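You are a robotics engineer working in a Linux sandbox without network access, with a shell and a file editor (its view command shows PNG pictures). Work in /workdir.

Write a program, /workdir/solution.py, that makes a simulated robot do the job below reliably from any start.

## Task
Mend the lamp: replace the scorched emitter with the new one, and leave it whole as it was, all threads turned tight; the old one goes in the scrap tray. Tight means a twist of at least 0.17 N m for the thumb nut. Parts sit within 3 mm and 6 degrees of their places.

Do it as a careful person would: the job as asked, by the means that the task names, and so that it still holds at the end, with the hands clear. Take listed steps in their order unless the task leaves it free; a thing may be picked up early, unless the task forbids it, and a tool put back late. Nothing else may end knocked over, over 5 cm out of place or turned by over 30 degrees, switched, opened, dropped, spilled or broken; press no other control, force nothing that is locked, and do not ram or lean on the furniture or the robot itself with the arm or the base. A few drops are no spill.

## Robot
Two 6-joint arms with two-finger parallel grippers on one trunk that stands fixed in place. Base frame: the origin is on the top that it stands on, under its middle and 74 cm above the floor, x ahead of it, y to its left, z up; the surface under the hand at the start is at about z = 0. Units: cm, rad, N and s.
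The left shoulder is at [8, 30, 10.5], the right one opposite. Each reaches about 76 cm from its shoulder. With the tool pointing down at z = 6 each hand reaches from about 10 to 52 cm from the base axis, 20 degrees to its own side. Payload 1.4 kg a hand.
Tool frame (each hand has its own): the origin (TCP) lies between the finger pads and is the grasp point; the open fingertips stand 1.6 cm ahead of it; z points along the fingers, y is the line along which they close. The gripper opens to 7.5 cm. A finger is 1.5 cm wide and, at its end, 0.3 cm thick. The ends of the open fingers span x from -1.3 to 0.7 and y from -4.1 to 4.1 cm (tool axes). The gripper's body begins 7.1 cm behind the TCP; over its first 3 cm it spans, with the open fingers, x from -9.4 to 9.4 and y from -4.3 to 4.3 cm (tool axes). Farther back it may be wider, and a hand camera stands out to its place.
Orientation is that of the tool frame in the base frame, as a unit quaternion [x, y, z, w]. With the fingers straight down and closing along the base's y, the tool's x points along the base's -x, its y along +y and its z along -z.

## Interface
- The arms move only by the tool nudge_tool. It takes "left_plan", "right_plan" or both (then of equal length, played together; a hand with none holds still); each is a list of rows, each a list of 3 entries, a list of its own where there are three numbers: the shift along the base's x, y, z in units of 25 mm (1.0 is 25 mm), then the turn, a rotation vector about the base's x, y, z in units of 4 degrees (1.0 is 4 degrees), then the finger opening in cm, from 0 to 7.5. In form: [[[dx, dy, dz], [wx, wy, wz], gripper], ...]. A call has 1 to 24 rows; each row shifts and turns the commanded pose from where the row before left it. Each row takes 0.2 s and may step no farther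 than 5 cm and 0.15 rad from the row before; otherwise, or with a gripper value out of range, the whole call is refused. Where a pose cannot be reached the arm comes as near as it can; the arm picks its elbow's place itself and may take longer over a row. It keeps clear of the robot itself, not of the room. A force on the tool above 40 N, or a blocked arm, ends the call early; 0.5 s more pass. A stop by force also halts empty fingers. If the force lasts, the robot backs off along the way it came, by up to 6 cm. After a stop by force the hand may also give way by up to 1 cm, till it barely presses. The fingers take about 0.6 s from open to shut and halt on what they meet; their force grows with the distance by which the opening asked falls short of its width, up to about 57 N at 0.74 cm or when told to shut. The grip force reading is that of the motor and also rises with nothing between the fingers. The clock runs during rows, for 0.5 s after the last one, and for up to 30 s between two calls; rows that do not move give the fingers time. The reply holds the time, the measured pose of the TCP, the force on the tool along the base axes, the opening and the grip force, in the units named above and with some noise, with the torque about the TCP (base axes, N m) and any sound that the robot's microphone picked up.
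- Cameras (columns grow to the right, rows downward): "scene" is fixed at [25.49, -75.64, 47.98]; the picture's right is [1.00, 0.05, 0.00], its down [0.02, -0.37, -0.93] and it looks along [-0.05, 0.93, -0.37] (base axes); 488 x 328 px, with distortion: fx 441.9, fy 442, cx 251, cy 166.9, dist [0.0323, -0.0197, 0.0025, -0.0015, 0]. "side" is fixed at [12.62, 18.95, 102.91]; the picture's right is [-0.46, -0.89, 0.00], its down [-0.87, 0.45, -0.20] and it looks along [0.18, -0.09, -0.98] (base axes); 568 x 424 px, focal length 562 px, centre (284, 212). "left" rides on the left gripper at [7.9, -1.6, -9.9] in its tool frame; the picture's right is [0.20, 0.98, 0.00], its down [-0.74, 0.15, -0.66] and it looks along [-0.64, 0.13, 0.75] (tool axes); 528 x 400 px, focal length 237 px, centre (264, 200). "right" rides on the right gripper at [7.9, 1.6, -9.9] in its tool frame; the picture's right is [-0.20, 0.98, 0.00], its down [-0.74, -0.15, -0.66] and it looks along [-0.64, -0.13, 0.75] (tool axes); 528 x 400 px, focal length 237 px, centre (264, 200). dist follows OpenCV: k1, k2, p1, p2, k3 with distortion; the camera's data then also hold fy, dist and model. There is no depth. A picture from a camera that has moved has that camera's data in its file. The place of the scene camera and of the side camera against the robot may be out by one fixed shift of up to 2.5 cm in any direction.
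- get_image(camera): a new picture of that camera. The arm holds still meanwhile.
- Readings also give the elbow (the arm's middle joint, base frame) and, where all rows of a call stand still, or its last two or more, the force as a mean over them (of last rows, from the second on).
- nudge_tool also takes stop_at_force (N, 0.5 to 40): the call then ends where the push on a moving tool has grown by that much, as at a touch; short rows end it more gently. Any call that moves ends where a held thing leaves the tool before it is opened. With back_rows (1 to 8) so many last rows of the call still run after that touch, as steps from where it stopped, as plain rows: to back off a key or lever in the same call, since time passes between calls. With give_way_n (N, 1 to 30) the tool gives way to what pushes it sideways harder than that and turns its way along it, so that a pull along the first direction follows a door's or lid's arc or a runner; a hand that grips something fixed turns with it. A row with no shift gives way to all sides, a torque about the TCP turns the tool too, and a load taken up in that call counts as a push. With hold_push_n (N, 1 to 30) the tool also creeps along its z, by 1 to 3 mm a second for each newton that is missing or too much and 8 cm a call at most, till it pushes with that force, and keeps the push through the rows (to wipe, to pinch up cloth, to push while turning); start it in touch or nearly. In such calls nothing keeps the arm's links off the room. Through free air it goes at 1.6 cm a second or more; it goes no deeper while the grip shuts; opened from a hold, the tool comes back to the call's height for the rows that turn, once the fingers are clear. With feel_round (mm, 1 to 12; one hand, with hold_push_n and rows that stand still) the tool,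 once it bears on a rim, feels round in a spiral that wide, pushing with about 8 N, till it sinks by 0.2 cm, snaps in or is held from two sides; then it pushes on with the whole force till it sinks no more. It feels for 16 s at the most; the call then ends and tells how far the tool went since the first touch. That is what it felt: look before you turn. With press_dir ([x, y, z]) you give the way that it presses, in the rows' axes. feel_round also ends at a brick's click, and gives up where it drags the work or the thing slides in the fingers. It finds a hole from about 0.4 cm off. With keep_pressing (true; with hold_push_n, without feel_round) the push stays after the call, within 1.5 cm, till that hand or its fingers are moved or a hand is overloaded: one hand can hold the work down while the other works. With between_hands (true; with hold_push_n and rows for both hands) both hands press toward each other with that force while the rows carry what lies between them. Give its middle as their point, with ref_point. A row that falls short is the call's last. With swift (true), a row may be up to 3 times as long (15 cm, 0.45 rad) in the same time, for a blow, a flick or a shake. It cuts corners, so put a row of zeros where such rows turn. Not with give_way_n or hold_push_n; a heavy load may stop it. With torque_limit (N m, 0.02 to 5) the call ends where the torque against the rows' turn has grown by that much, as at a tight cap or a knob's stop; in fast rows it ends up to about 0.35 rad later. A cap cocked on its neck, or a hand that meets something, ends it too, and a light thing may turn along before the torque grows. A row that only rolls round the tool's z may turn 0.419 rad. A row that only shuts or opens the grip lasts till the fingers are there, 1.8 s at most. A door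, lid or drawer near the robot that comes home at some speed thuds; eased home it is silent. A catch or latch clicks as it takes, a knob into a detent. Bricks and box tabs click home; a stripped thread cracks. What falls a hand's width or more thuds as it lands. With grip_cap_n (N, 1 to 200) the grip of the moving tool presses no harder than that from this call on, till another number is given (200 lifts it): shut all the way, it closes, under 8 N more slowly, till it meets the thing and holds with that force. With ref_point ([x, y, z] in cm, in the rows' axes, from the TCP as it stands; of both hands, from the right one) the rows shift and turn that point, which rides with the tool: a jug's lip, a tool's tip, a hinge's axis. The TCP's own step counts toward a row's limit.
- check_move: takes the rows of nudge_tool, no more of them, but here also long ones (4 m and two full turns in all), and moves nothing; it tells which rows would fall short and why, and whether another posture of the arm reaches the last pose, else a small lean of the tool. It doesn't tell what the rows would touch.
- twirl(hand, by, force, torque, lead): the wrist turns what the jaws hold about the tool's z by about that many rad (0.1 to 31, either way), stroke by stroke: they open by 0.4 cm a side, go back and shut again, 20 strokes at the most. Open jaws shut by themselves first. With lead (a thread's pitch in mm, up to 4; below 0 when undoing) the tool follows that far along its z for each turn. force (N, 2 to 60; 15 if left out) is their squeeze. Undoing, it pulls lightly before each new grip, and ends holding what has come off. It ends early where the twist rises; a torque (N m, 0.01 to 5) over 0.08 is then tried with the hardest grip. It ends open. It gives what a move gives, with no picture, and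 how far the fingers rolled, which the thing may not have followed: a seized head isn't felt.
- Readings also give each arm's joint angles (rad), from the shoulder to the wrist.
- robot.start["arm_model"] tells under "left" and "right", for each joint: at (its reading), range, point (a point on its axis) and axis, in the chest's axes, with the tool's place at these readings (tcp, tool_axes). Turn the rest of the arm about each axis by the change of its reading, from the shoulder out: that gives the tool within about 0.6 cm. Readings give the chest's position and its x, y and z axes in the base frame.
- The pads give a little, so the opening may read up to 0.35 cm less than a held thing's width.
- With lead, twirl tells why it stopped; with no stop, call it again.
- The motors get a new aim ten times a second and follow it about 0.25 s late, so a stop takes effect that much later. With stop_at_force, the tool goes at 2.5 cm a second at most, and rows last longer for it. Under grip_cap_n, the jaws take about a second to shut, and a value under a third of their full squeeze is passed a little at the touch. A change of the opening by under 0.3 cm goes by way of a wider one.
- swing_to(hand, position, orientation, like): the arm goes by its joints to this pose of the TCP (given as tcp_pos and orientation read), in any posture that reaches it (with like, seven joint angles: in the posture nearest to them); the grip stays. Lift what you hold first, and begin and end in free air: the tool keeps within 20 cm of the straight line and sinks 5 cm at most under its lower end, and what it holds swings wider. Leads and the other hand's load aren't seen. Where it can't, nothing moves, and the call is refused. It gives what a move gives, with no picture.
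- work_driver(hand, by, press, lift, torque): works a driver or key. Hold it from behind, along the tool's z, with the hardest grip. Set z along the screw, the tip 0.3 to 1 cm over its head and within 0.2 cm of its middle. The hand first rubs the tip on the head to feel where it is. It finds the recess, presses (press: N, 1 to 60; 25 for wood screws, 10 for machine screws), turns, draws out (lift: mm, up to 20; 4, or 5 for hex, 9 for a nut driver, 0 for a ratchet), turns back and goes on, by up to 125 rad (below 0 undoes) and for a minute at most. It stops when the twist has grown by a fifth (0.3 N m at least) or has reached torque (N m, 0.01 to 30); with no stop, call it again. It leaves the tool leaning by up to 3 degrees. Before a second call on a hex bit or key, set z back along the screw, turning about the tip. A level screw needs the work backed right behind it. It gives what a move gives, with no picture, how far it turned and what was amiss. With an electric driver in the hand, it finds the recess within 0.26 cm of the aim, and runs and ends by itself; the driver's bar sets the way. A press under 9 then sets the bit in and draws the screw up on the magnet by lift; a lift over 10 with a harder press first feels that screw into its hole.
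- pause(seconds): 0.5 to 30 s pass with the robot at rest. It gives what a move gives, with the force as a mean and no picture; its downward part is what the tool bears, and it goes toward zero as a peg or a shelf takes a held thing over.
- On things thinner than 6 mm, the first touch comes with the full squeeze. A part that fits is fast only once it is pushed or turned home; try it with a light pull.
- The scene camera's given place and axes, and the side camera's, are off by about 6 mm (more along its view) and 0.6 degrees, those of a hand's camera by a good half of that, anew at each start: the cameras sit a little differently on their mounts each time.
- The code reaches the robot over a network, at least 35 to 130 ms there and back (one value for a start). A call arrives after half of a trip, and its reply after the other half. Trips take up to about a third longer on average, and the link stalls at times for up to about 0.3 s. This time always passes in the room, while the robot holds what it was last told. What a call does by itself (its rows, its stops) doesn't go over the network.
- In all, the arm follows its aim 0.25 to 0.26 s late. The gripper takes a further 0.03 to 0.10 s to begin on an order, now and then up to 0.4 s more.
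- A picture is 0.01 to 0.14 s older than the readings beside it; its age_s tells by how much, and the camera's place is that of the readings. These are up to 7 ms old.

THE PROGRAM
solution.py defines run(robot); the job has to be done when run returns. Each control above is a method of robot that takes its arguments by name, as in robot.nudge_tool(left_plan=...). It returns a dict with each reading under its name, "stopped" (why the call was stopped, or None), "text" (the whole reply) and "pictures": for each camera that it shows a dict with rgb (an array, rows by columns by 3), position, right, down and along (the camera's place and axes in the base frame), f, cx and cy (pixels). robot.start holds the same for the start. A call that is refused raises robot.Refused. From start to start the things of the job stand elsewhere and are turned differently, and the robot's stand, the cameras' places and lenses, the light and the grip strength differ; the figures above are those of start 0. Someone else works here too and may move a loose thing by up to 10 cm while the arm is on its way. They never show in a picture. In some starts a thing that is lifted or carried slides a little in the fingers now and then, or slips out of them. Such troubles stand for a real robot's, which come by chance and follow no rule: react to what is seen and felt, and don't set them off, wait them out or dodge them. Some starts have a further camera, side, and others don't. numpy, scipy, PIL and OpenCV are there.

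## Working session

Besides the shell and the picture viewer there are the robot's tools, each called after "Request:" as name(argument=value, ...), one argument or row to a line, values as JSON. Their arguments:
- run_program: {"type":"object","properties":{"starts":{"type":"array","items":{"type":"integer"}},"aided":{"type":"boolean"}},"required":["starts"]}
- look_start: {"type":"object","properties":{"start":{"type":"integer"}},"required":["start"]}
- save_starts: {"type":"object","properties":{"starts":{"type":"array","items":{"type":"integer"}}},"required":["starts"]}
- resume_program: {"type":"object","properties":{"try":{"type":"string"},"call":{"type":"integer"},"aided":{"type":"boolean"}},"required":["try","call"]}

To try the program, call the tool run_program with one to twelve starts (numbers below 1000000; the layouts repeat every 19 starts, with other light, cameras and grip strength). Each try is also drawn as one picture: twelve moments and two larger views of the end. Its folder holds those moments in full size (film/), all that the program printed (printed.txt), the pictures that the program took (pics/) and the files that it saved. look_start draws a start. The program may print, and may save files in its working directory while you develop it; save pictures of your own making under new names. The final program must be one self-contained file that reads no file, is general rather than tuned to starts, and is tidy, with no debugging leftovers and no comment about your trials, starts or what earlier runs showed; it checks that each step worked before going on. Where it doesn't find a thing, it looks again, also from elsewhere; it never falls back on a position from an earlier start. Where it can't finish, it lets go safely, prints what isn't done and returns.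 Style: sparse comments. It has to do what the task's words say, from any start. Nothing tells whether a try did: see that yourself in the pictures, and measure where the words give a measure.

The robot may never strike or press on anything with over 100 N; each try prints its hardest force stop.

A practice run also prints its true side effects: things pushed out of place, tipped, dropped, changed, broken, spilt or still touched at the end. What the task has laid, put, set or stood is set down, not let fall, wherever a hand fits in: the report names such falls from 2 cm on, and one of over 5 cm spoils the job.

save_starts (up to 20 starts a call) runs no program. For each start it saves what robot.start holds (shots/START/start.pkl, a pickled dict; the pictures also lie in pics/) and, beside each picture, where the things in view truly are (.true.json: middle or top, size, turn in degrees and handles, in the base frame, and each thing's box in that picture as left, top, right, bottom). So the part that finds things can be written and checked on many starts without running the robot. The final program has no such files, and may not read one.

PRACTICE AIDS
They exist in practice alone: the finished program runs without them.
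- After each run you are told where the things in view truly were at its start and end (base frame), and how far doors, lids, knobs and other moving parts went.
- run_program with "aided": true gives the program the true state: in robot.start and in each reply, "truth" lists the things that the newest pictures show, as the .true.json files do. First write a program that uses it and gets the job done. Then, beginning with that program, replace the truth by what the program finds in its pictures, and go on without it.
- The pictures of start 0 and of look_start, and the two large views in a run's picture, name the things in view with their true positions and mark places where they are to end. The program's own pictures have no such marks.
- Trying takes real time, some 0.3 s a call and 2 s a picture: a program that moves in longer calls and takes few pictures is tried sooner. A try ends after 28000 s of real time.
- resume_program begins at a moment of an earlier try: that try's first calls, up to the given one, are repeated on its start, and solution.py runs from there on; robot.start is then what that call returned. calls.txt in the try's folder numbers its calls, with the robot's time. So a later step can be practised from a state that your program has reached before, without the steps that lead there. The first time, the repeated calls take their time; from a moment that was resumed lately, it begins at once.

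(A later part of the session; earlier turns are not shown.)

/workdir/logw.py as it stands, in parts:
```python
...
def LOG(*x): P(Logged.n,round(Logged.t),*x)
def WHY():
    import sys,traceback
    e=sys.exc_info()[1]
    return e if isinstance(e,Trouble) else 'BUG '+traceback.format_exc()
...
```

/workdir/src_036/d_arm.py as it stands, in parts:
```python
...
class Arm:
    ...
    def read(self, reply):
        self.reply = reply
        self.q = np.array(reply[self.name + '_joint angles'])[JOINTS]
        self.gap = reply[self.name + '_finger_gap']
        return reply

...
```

```bash
cd /workdir && cat src/b_vision.py; cat ev.sh dr.sh lg.sh
```

```text
# ---------------------------------------------------------------- edge models

BLURS = (2.5, 1.4, 0.8, 0.55)
TABLE, OPAQUE, RED, WARM, GREY, PALE, DARK, BLACK, CLEAR = range(9)
DIRECTIONS = unit(np.array([p for p in itertools.product(range(-3, 4), repeat=3) if np.abs(p).max() == 3], np.float32))


class Model:
    """Edges, round outlines, coloured specks and the solids that may hide them."""

    def __init__(self):
        self.edges = np.zeros((0, 7))  # point, tangent, weight
        self.rounds = np.zeros((0, 8))  # point on the axis, axis, signed radius, weight
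        self.specks = np.zeros((0, 7))  # point, normal, colour
        self.blanks = np.zeros((0, 3))  # points amid plain faces
        self.solids, self.aspects = [], {}

    def outline(self):
        return np.vstack([solid.points for solid in self.solids])

    def middle(self):
        return (self.outline.min(axis=0) + self.outline.max(axis=0)) / 2

    def radius(self):
        return norm(self.outline - self.middle).max()

    def colour(self):
        return np.bincount(self.specks[:, 6].astype(int)).argmax()

    def line(self, a, b, n, weight=1.0):
        a, b = np.array(a, float), np.array(b, float)
        points = a + ((np.arange(n) + 0.7) / (n + 0.4))[:, None] * (b - a)
        self.edges = np.vstack([self.edges, np.c_[points, np.tile(np.r_[unit(b - a), weight], (n, 1))]])
        return self

    def rectangle(self, hx, hy, z, nx, ny, weight=1.0):
        for s in (-1, 1):
            self.line((-hx, s * hy, z), (hx, s * hy, z), nx, weight)
            self.line((s * hx, -hy, z), (s * hx, hy, z), ny, weight)
        return self

    def uprights(self, hx, hy, z0, z1, n, weight=1.0):
        for x, y in itertools.product((-hx, hx), (-hy, hy)):
            self.line((x, y, z0), (x, y, z1), n, weight)
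        return self

    def circle(self, x, y, z, radius, n, weight=1.0):
        a = np.arange(n) * 2 * np.pi / n
        c, s, one = np.cos(a), np.sin(a), np.ones(n)
        self.edges = np.vstack([self.edges, np.c_[x + radius * c, y + radius * s, z * one, -s, c, 0 * one, weight * one]])
        return self

    def block(self, hx, hy, z0, z1):
        self.solids.append(Solid(corners((-hx, -hy, z0), (hx, hy, z1))))
        return self

    def rod(self, a, b, radius, n, weight=1.0):
        a, b = np.array(a, float), np.array(b, float)
        axis = unit(b - a)
        points = a + ((np.arange(n) + 0.5) / max(n, 1))[:, None] * (b - a)
        for r in (-radius, radius):
            self.rounds = np.vstack([self.rounds, np.c_[points, np.tile(np.r_[axis, r, weight], (n, 1))]])
        u = unit(np.cross(axis, X))
        ring = radius * np.array([rot(axis * k * np.pi / 8) @ u for k in range(16)])
        self.solids.append(Solid(np.vstack([a + ring, b + ring])))
        return self

    def painted(self, colour_at):
        for solid in self.solids:
            points = solid.skin(self.radius / 8)
            colours = np.broadcast_to(colour_at(*points.T), len(points))
            self.specks = np.vstack([self.specks, np.c_[points, solid.normal(points), colours][colours != CLEAR]])
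        return self

    def plain(self, xs, ys, z, where=lambda x, y: True):
        self.blanks = np.vstack([self.blanks, [(x, y, z) for x in xs for y in ys if where(x, y)]])
        return self

    def plus(self, other, T):
        both = Model()
        for kind in ('edges', 'rounds', 'specks'):
            rows = getattr(other, kind).copy()
            rows[:, :3], rows[:, 3:6] = apply(T, rows[:, :3]), rows[:, 3:6] @ T[:3, :3].T
            setattr(both, kind, np.vstack([getattr(self, kind), rows]))
        both.solids = self.solids + [Solid(apply(T, s.points)) for s in other.solids]
        return both

    def samples(self, eye):
        centre, axis, radius = self.rounds[:, :3], self.rounds[:, 3:6], self.rounds[:, 6:7]
        sight = eye - centre
        sight -= axis * (sight * axis).sum(axis=1, keepdims=True)
        sine = np.clip(abs(radius) / (norm(sight)[:, None] + 1e-9), 0, 0.9)
        rim = centre + abs(radius) * sine * unit(sight) + radius * np.sqrt(1 - sine ** 2) * np.cross(axis, unit(sight))
        return np.vstack([self.edges, np.c_[rim, axis, self.rounds[:, 7]]])

    def hides(self, eye, points, margin=-0.004):
        return np.any([np.zeros(len(points), bool)] + [solid.hides(eye, points, margin) for solid in self.solids], axis=0)

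    def aspect(self, key):
        """Some of the edges and specks that show toward one of the DIRECTIONS."""
        if key not in self.aspects:
            eye = self.middle + 20 * DIRECTIONS[key]
            shown = [rows[~self.hides(eye, rows[:, :3])].astype(np.float32) for rows in (self.samples(eye), self.specks)]
            weight = np.cumsum(shown[0][:, 6])
            self.aspects[key] = (shown[0][np.searchsorted(weight, np.linspace(0, weight[-1], 80, endpoint=False))],
                                 shown[1][np.linspace(0, len(shown[1]) - 1, 48).astype(int)])
        return self.aspects[key]

    def shown(self, places):
        """Edges and specks for each of many poses in a camera's frame."""
        eyes = -(places[:, None, :3, 3] @ places[:, :3, :3])[:, 0] - self.middle
        keys, which = np.unique((eyes @ DIRECTIONS.T).argmax(axis=1), return_inverse=True)
        return [np.array(rows)[which] for rows in zip(*map(self.aspect, keys))]


class Fit:
    def __init__(self, T, score=0.0, support=0.0, count=0, cov=np.eye(6)):
        self.T, self.score, self.support, self.count, self.cov = T, score, support, count, cov


class Picture:
    """A camera picture. Poses given to it are in the camera's frame: x right, y down, z along."""

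    def __init__(self, data):
        self.rgb = np.asarray(data['rgb'], np.float32)
        self.f, self.centre = float(data['f']), np.array([data['cx'], data['cy']]) - 0.5
        if data.get('dist') is not None:
            K = np.array([[self.f, 0, self.centre[0]], [0, self.f, self.centre[1]], [0, 0, 1]])
            self.rgb = cv2.undistort(self.rgb, K, np.asarray(data['dist'], float))
        axes = np.array([data['right'], data['down'], data['along']], float).T
        self.told = pose(data['position'], Rotation.from_matrix(axes).as_matrix())
        self.size = np.array(self.rgb.shape[1::-1])
        soft = cv2.GaussianBlur(self.rgb, (0, 0), 0.7)
        self.gx, self.gy = (cv2.Scharr(soft, -1, dx, 1 - dx, scale=1 / 32) for dx in (1, 0))
        self.blind = np.zeros(self.rgb.shape[:2], np.uint8)
        self.rough = [2 * cv2.GaussianBlur(g, (0, 0), 1.3) for g in (self.gx, self.gy)]

    def project(self, points):
        return self.f * points[..., :2] / np.maximum(points[..., 2:], 0.2) + self.centre

    def pixels(self, points):
        at = np.clip(self.project(points) + 0.5, 0, self.size - 1).astype(int)
        return at[..., 1], at[..., 0]

    def rays(self, pixels):
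        pixels = np.asarray(pixels, float)
        return np.concatenate([(pixels - self.centre) / self.f, np.ones(pixels.shape[:-1] + (1,))], axis=-1)

    def shadow(self, hulls, margin):
        """The pixels that these convex bodies cover."""
        mask = np.zeros(self.rgb.shape[:2], np.uint8)
        for hull in hulls:
            if hull[:, 2].min() > 0:
                cv2.fillConvexPoly(mask, cv2.convexHull(self.project(hull).round().astype(np.int32)), 1)
        return cv2.dilate(mask, disc(margin))

    def open_to_view(self, points, others=()):
        uv = self.project(points)
        inside = (points[:, 2] > 1) & (uv > 2).all(axis=1) & (uv < self.size - 3).all(axis=1)
        for other, place in others:
            back = inv(place)
            inside &= ~other.hides(back[:3, 3], apply(back, points), 0.08)
        return inside & (self.blind[self.pixels(points)] == 0)

    def visible(self, model, T, others=()):
        eye = inv(T)[:3, 3]
        rows = model.samples(eye)
        points = apply(T, rows[:, :3])
        return rows, self.open_to_view(points, others) & ~model.hides(eye, rows[:, :3])

    def normals(self, rows, T):
        uv = self.project(apply(T, rows[:, :3]))
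        along = unit(self.project(apply(T, rows[:, :3] + 0.01 * rows[:, 3:6])) - uv)
        return uv, along[:, ::-1] * (1, -1)

    def strength(self, uv, normal, offsets):
        """How strong an edge that runs across each normal is, at these offsets along it."""
        along = normal[:, ::-1] * (-1, 1)
        gx = gy = 0
        for aside in (-1.0, 0.0, 1.0):
            at = ((uv + aside * along)[:, None] + offsets[None, :, None] * normal[:, None]).astype(np.float32)
            gx = gx + cv2.remap(self.gx, at, None, cv2.INTER_CUBIC) / 3
            gy = gy + cv2.remap(self.gy, at, None, cv2.INTER_CUBIC) / 3
        nx, ny = normal[:, 0, None, None], normal[:, 1, None, None]
        return norm(gx * nx + gy * ny), norm(gy * nx - gx * ny)

    def crossings(self, uv, normal, reach):
        """Offsets and merits of the best few edges near each sample."""
        offsets = np.arange(-reach, reach + 0.01, 0.5)
        across, askew = self.strength(uv, normal, offsets)
        before, here, after = across[:, :-2], across[:, 1:-1], across[:, 2:]
        merit = edge_merit(here, askew[:, 1:-1]) * ((here > before) & (here >= after))
        where = offsets[1:-1] + 0.25 * (after - before) / np.maximum(2 * here - before - after, 1e-6) * (merit > 0)
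        best = np.argsort(-merit, axis=1)[:, :4]
        return np.take_along_axis(where, best, 1), np.take_along_axis(merit, best, 1)

    def jacobian(self, rows, T, normal):
        points = apply(T, rows[:, :3])
        depth = points[:, 2:]
        slope = np.c_[normal, -(normal * points[:, :2]).sum(axis=1, keepdims=True) / depth] * self.f / depth
        slope = slope @ T[:3, :3]
        return np.c_[slope, np.cross(rows[:, :3], slope)]

    def scores(self, rows, places):
        """A rough match of edge samples for each of many poses, good to about two pixels."""
        turned = places[:, :3, :3].transpose(0, 2, 1)
        points = rows[..., :3] @ turned + places[:, None, :3, 3]
        uv = self.project(points)
        along = unit(self.project(points + 0.01 * rows[..., 3:6] @ turned) - uv).astype(np.float32)
        gx, gy = (cv2.remap(g, uv.astype(np.float32), None, cv2.INTER_LINEAR) for g in self.rough)
        tx, ty = along[..., :1], along[..., 1:]
        return edge_merit(norm(gx * ty - gy * tx), norm(gx * tx + gy * ty)).mean(axis=1)

    def refine(self, model, T, prior, stiffness, others=(), blurs=BLURS):
        return refine([(self, model, others)], T, prior, stiffness, blurs)

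    def shifts(self, model, T, reach, others=(), count=3):
        """The model's best places within so many pixels, as poses."""
        rows, keep = self.visible(model, T, others)
        rows = rows[keep][::1 + keep.sum() // 300]
        if len(rows) < 8:
            return [T]
        uv, normal = self.normals(rows, T)
        span = int(1.5 * reach) + 1
        merit = edge_merit(*self.strength(uv, normal, np.arange(-span, span + 1.0))) * rows[:, 6:]
        grid = np.stack(np.meshgrid(*[np.arange(-reach, reach + 1)] * 2), axis=-1)
        score = merit[np.arange(len(rows)), (grid @ normal.T).round().astype(int) + span].sum(axis=-1).astype(np.float32)
        score = score - cv2.GaussianBlur(score, (0, 0), 3)
        peaks = np.argwhere(score == cv2.dilate(score, np.ones((5, 5), np.uint8)))
        peaks = sorted(peaks, key=lambda p: -score[tuple(p)])[:count]
        middle = apply(T, rows[:, :3].mean(axis=0))
        moved = [unit(self.rays(self.project(middle) + grid[tuple(p)])) * norm(middle) for p in peaks]
        return [pose(m - middle) @ T for m in moved]

    def locate(self, model, prior, stiffness, others=(), reach=12, count=3):
        starts = [prior] + self.shifts(model, prior, reach, others, count)
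        return max((self.refine(model, T, prior, stiffness, others) for T in starts), key=lambda fit: fit.score)


def refine(sights, T, prior, stiffness, blurs=BLURS):
    """Pulls models onto the edges of their pictures; stiffness is the inverse covariance about the prior pose."""
    for blur in blurs:
        found = []
        for picture, model, others in sights:
            rows, keep = picture.visible(model, T, others)
            if keep.sum() >= 8:
                start, normal = picture.normals(rows[keep], T)
                found.append((picture, rows[keep], start, normal, *picture.crossings(start, normal, np.ceil(2 + 2 * blur))))
        if not found:
            return Fit(T)
        for _ in range(4):
            away = twist_of(inv(prior) @ T)
            H, pull, hits = stiffness.copy(), -stiffness @ away, []
            for picture, rows, start, normal, where, merit in found:
                miss = where - ((picture.project(apply(T, rows[:, :3])) - start) * normal).sum(axis=1, keepdims=True)
                belief = merit * np.exp(-0.5 * (miss / blur) ** 2)
                share = belief / (belief.sum(axis=1, keepdims=True) + 0.15) * rows[:, 6:] / blur ** 2
                J = picture.jacobian(rows, T, normal)
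                H += J.T @ (J * share.sum(axis=1, keepdims=True))
                pull += J.T @ (share * miss).sum(axis=1)
                hits.append((merit * np.exp(-0.5 * (miss / 0.7) ** 2)).max(axis=1))
            T = T @ step(np.linalg.solve(H, pull))
    hits, rows = np.concatenate(hits), np.vstack([sight[1] for sight in found])
    weights, points = rows[:, 6], apply(T, rows[:, :3])
    # Samples on one line of sight, as on a face seen edge-on, count only once in the score.
    sphere = unit(points) * norm(points).mean()
    crowding = np.maximum(np.exp(-cdist(sphere, sphere, 'sqeuclidean') / 0.04) @ weights / 1.5, 1)
    score = (hits - 0.3) @ (weights / crowding) - 0.25 * away @ stiffness @ away
    return Fit(T, score, np.average(hits, weights=weights), weights.sum(), np.linalg.inv(H))


def edge_merit(across, askew):
    clean = np.maximum(across - 1.2 * askew - 1.0, 0)
    return clean / (clean + 3.0)


def disc(size):
    return cv2.getStructuringElement(cv2.MORPH_ELLIPSE, (size, size))


def remoteness(mask):
    """Each cell's distance from the nearest one that is set."""
    return cv2.distanceTransform((~mask).astype(np.uint8), cv2.DIST_L2, 5)


def springs(shift, turn):
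    return np.diag(1 / np.r_[np.broadcast_to(shift, 3), np.broadcast_to(turn, 3)] ** 2)
#!/bin/bash
for d in runs/$1*; do echo "== $d"; awk '$3=="STEP"{printf "[%s %s %s %s] ",$1,$4,$6,$7} $3=="TROUBLE"||$3=="FOUND"||$3=="SAYS"{printf "\n   %s\n",substr($0,1,120)} /Error/{print}' $d/out.txt | grep -v '^$' | uniq -f2 | head -${2:-24}; done
#!/bin/bash
for d in runs/$1*; do echo "== $d"; awk '$3=="DROP"{printf "%s ",$1;f=""} $3=="FOUND"{f=f" "$NF} $3=="TROUBLE"{f=f" T"} $3=="RESULT"{print $1,$4,$6,$7"s",$8,$9,$10,$11,$12,$13,$14,"|",substr(f,1,60)} /Error|Interrupt:/{print}' $d/out.txt | tr -s ' '; done
#!/bin/bash
awk -v a=$2 -v b=$3 '$1>=a && $1<=b && $3!="judge" && $3!="taken"' runs/$1/out.txt | sed 's/window frame//;s/scorched emitter//;s/new emitter//' | cut -d' ' -f1,3- | tr -s ' ' | cut -c1-${4:-150}
```

```bash
cd /workdir && cat > final.sh <<'EOF'
#!/bin/bash
# final.sh [out] : sources without the logging
cd /workdir; cat src/*.py | grep -v '^\s*LOG(' > ${1:-solution.py}; python3 -m py_compile ${1:-solution.py} && grep -n 'LOG\|WHY\|open(' ${1:-solution.py}; wc -l ${1:-solution.py}
EOF
chmod +x final.sh; ./final.sh /tmp/fin.py; awk 'length>120' /tmp/fin.py | wc -l;  awk 'length>130' /tmp/fin.py | wc -l; awk 'length>140' /tmp/fin.py | wc -l
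cat > unused.py <<'EOF'
import ast,re,collections,sys
src=open('/tmp/fin.py').read();t=ast.parse(src)
words=collections.Counter(re.findall(r'[A-Za-z_]\w*',src))
for n in ast.walk(t):
    if isinstance(n,(ast.FunctionDef,ast.ClassDef)) and words[n.name]<2: print('unused def',n.name)
    if isinstance(n,ast.Name) and isinstance(n.ctx,ast.Store) and words[n.id]<2: print('unused name',n.id,n.lineno)
    if isinstance(n,ast.Attribute) and isinstance(n.ctx,ast.Store):
        if not any(isinstance(m,ast.Attribute) and m.attr==n.attr and isinstance(m.ctx,ast.Load) for m in ast.walk(t)): print('unused attr',n.attr)
    if isinstance(n,ast.FunctionDef):
        st={m.id for m in ast.walk(n) if isinstance(m,ast.Name) and isinstance(m.ctx,ast.Store)}|{a.arg for a in n.args.args}
        ld={m.id for m in ast.walk(n) if isinstance(m,ast.Name) and isinstance(m.ctx,ast.Load)}
        for x in st-ld-{'_','self'}: print('unused local',n.name,x)
import builtins,symtable
g={m.id for m in ast.walk(t) if isinstance(m,ast.Name) and isinstance(m.ctx,ast.Store)}
def walk(s):
    for y in s.get_symbols():
        if y.is_global() and y.get_name() not in top and not hasattr(builtins,y.get_name()): print('undefined',y.get_name(),s.get_name())
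    for c in s.get_children(): walk(c)
S=symtable.symtable(src,'f','exec');top={y.get_name() for y in S.get_symbols() if y.is_assigned() or y.is_imported() or y.is_namespace()}
walk(S)
EOF
python3 unused.py
```

```text
2088 /tmp/fin.py
58
19
2
unused local choose_grip cost
unused local line_up attempt
```

```bash
cd /workdir && for f in src/*.py; do awk -v f=$(basename $f) 'length>120 && $0 !~ /^ *LOG\(/{print f":"FNR":"$0}' $f; done | sed 's/:   */: /' | cut -c1-175
```

```text
b_vision.py:56: self.edges = np.vstack([self.edges, np.c_[x + radius * c, y + radius * s, z * one, -s, c, 0 * one, weight * one]])
b_vision.py:103: return np.any([np.zeros(len(points), bool)] + [solid.hides(eye, points, margin) for solid in self.solids], axis=0)
b_vision.py:109: shown = [rows[~self.hides(eye, rows[:, :3])].astype(np.float32) for rows in (self.samples(eye), self.specks)]
b_vision.py:233: score = merit[np.arange(len(rows)), (grid @ normal.T).round().astype(int) + span].sum(axis=-1).astype(np.float32)
b_vision.py:254: found.append((picture, rows[keep], start, normal, *picture.crossings(start, normal, np.ceil(2 + 2 * blur))))
c_models.py:5:FINGER_FRONT = ((0.63, 0.281, 1.45), (0.64, 0.752, -1.2), (0.665, 0.929, -1.7), (0.665, 1.603, -3.3), (0.673, 2.225, -4.8))
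c_models.py:53: return max((refine(sights, tries[i], told, stiffness) for i in np.argsort(-scores)[:3]), key=lambda fit: fit.support)
c_models.py:70: model.line((-2.8, s * 4.79, 0.75), (2.8, s * 4.79, 0.75), 16).line((-2.83, s * 3.11, 4.06), (-2.83, s * 3.11, 4.96), 3)
c_models.py:87: model = Model().rectangle(2.19, 4.595, 1.0, 16, 30).rectangle(2.19, 4.595, 0.02, 16, 30).block(2.19, 4.595, 0.02, 1.0)
c_models.py:104: wall = np.vstack([corners((-4.81, -6.23, 0), (4.81, 6.23, 0)), corners((-4.95, -6.47, 2.86), (4.95, 6.47, 2.86))])
c_models.py:122:LAMP = BODY.plus(FRAME, flat(0, 0, FRAME_FOOT)).plus(NUT, flat(0, STUD_Y, NUT_FOOT)).plus(NUT, flat(0, -STUD_Y, NUT_FOOT))
c_view.py:36: """The specks' places, how well each has its colour, and how squarely it is seen. Upright faces may mirror the table."""
c_view.py:42: return points, np.maximum(self.colours[(specks[..., 6].astype(int),) + self.pixels(points)], 0.5 * mirrors), square + 0.1
c_view.py:72: wall = [1.5 * rot(angle * Z) @ far + z * Z for angle in np.linspace(-0.7, 0.7, 40) for z in (0.4, 0.5, 0.6, 0.7)]
c_view.py:73: ratio = (self.rgb[self.pixels(apply(T, wall))].mean(axis=0) + 4) / (np.median(self.rgb[self.colours[TABLE]], axis=0) + 4)
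c_view.py:87: """From many guesses at the pose of the model's middle in the base frame to its few best poses in the camera's."""
e_bench.py:27: turns = [np.pi * X] if self.model is NUT else [np.pi / 2 * Z, np.pi * X, np.pi * unit(X + Y)] if self.model in EMITTERS else []
e_bench.py:41: self.lamp, self.tray, self.frame = Thing('lamp', BODY), Thing('scrap tray', TRAY), Thing('window frame', FRAME, (Z, X, Y))
e_bench.py:112: return np.minimum(self.distance(points, self.known(thing)), remoteness(self.fences > 0)[self.cells(points)]) < reach
e_bench.py:121: return raised(T, -drop) if angle_between(up, Z) < (0.02 + 0.2 / model.radius if propped else 0.35) and -1.5 < drop < 0.9 else None
e_bench.py:130: windowless = thing.model is FRAME and view.refine(WINDOW, fit.T, fit.T, springs(0.02, 0.003), others, BLURS[2:]).support < 0.35
e_bench.py:172: doubted = fit.support < 0.55 and any(norm(apply(T, thing.model.middle) - place) < 1.5 for place in thing.mirages)
e_bench.py:173: if fit.score > 0 and not doubted and self.possible(thing, T) and self.amid_table(thing, view, T, others):
e_bench.py:185: priors = [level_springs(thing.pose), springs(0.3, 0.12 / model.radius)][:2 if loose and not thing.settled else 1]
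e_bench.py:186: fit = max((view.locate(model, view.world @ thing.pose, prior, others, 20) for prior in priors), key=lambda one: one.score)
e_bench.py:204: """Wipes the colours of the other known things, and of all that is too wide to be a part, such as the leaflet."""
e_bench.py:206: wide = view.open_to_view(points, self.others(view, thing)) & (view.colours[GREY] | view.colours[WARM])[view.pixels(points)]
e_bench.py:240: fits = [view.refine(model, T, T, level_springs(inv(view.world) @ T), others) for T in view.climb(model, guesses, LEVEL, 200)]
e_bench.py:246: fits += [view.refine(model, T, T, springs(0.3, 0.1), others) for T in view.climb(model, guesses, LOOSE, 400)]
f_hand.py:57: guesses = self.tool() @ poses(middle[:3, 3] + slides[:, :3], Rotation.from_rotvec(slides[:, 3:]).as_matrix() @ middle[:3, :3])
f_hand.py:58: fits = [view.refine(part.model, T, T, springs(0.3, 0.04), others) for T in view.climb(part.model, guesses, LOOSE / 2)]
f_hand.py:132: points = np.vstack([points, apply(inv(self.held.grip), np.vstack([self.held.model.outline, self.held.model.specks[::3, :3]]))])
f_hand.py:137: lifts = (lift for lift in np.arange(0, 16, 0.4) if self.bench.clearance(apply(raised(T, lift), points), self.held).min() > 1.6)
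f_hand.py:146: detours.append([self.post(-self.side * self.bearing(T[:3, 3]), radius or norm(T[:2, 3] - self.foot), 12) for T in ends])
g_job.py:14: return fit if upright and fit.support > 0.45 and fit.count > 150 and brass > 0.35 and view.likeness(LAMP, fit.T)[0] > 0.7 else None
g_job.py:48: stations = ((0, 12, 15, 0), (-0.7, 10, 14, 0.3), (-1.6, 4, 14, 0), (0, 2, 13, 0), (1.6, 4, 14, 0), (0.7, 9, 13, 0))
g_job.py:61: places = [flat(0, 0), flat(0, 0, SINK_TOP), flat(0, 0, FRAME_FOOT), flat(0, STUD_Y, NUT_FOOT), flat(0, -STUD_Y, NUT_FOOT)]
g_job.py:93: for view in filter(None, itertools.chain([view or hand.look()], map(hand.look_from, list(self.viewpoints(thing))))):
g_job.py:160: sunk = tool[2, 3] + min(tool[2, :3] @ (x, 0, TIP) for x in FINGER_CUTS[0][1:3]) - apply(T, waist)[2] + waist[2]
g_job.py:164: total = cost + angle_between(z, -Z if scrap else -R[:, 2]) + 0.02 * turn ** 2 - 0.1 * habit + 0.4 * fumbled
g_job.py:177: hidden = [other.model.hides(apply(inv(other.pose), eye), apply(inv(other.pose), points)) for other in self.bench.known(part)]
g_job.py:189: way_in = [pose(p, T[:3, :3]) for p in np.linspace(T[:3, 3], hover[:3, 3], 4)[1:]] + [raised(hover, h) for h in (1.5, 3)]
g_job.py:204: return np.array([bench.distance(skin + shift, [other]) for other in bench.known(part)] + [free[bench.cells(skin + shift)]])
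g_job.py:237: if all(hand.slack(S, 0.5, part) > 0 for S in stops + [hover]) and hand.reaches(*stops) and hand.way_to(hover, 0.5):
g_job.py:348: opening = next((hand.gap + more for more in (1.3, 0.9) if hand.slack(raised(hand.tool(), 0.5), hand.gap + more, part) > 0), hand.gap + 0.6)
g_job.py:361: """(cost, the tool's turn at heading zero) with which the held part comes to rest, the more upright the cheaper."""
g_job.py:371: yield (0 if any_side else 20) * (1 - up[2]) + 6 * leeway + norm(turn), rot(unit(turn) * max(norm(turn) - leeway, 0)) @ R
g_job.py:384: if (apply(self.over(np.zeros(3), R), fingers)[:, 2] + 0.1 > np.minimum(0.1 * (TIP - fingers[:, 2]), 0.6)).all():
g_job.py:387: options.append((cost + costs[i] + 0.1 * turn ** 2 + 0.3 * abs(wrap(heading - heading_of(hand.tool()))), i, heading, R))
g_job.py:388: for choosy, (_, i, heading, R) in itertools.product((not any_side, False), sorted(options, key=lambda option: option[0])):
g_job.py:393: way, lean = (heading, 0.84) if top[2] < -0.7 else (np.arctan2(-top[1], -top[0]), 0.6 if part.model is FRAME else 0.78)
g_job.py:395: if not all(hand.slack(pose(d) @ regrip, 6, part) > 0 for d in (X, -X, Y, -Y)) or not hand.reaches(regrip):
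g_job.py:397: if bench.clearance(apply(raised(T, 1.0), points), part).min() > 0.85 and hand.reaches(raised(T, -1), raised(T, 4.5 if any_side else 3)):
g_job.py:419: costs += 0.8 * np.maximum(5 - room, 0) + 0.5 * np.maximum(22 - norm(CELLS), 0) + 0.2 * np.maximum(from_lamp - 36, 0)
g_job.py:522: """Whether the stud's tip has caught the held nut. If so, the tip tells its distance better than the picture does."""
g_job.py:533: """Brings the held part's holes onto the pins or studs, which stand that high over the seat. Returns the seat as turned."""
g_job.py:541: return turn + 10 * (not hand.reaches(tool, raised(tool, 3))) - (part.model is FRAME and np.allclose(T, seat))
h_nuts.py:65: """Swings the hand round the stud, with the nut unless the fingers are open. Returns the twist against the turn."""
```

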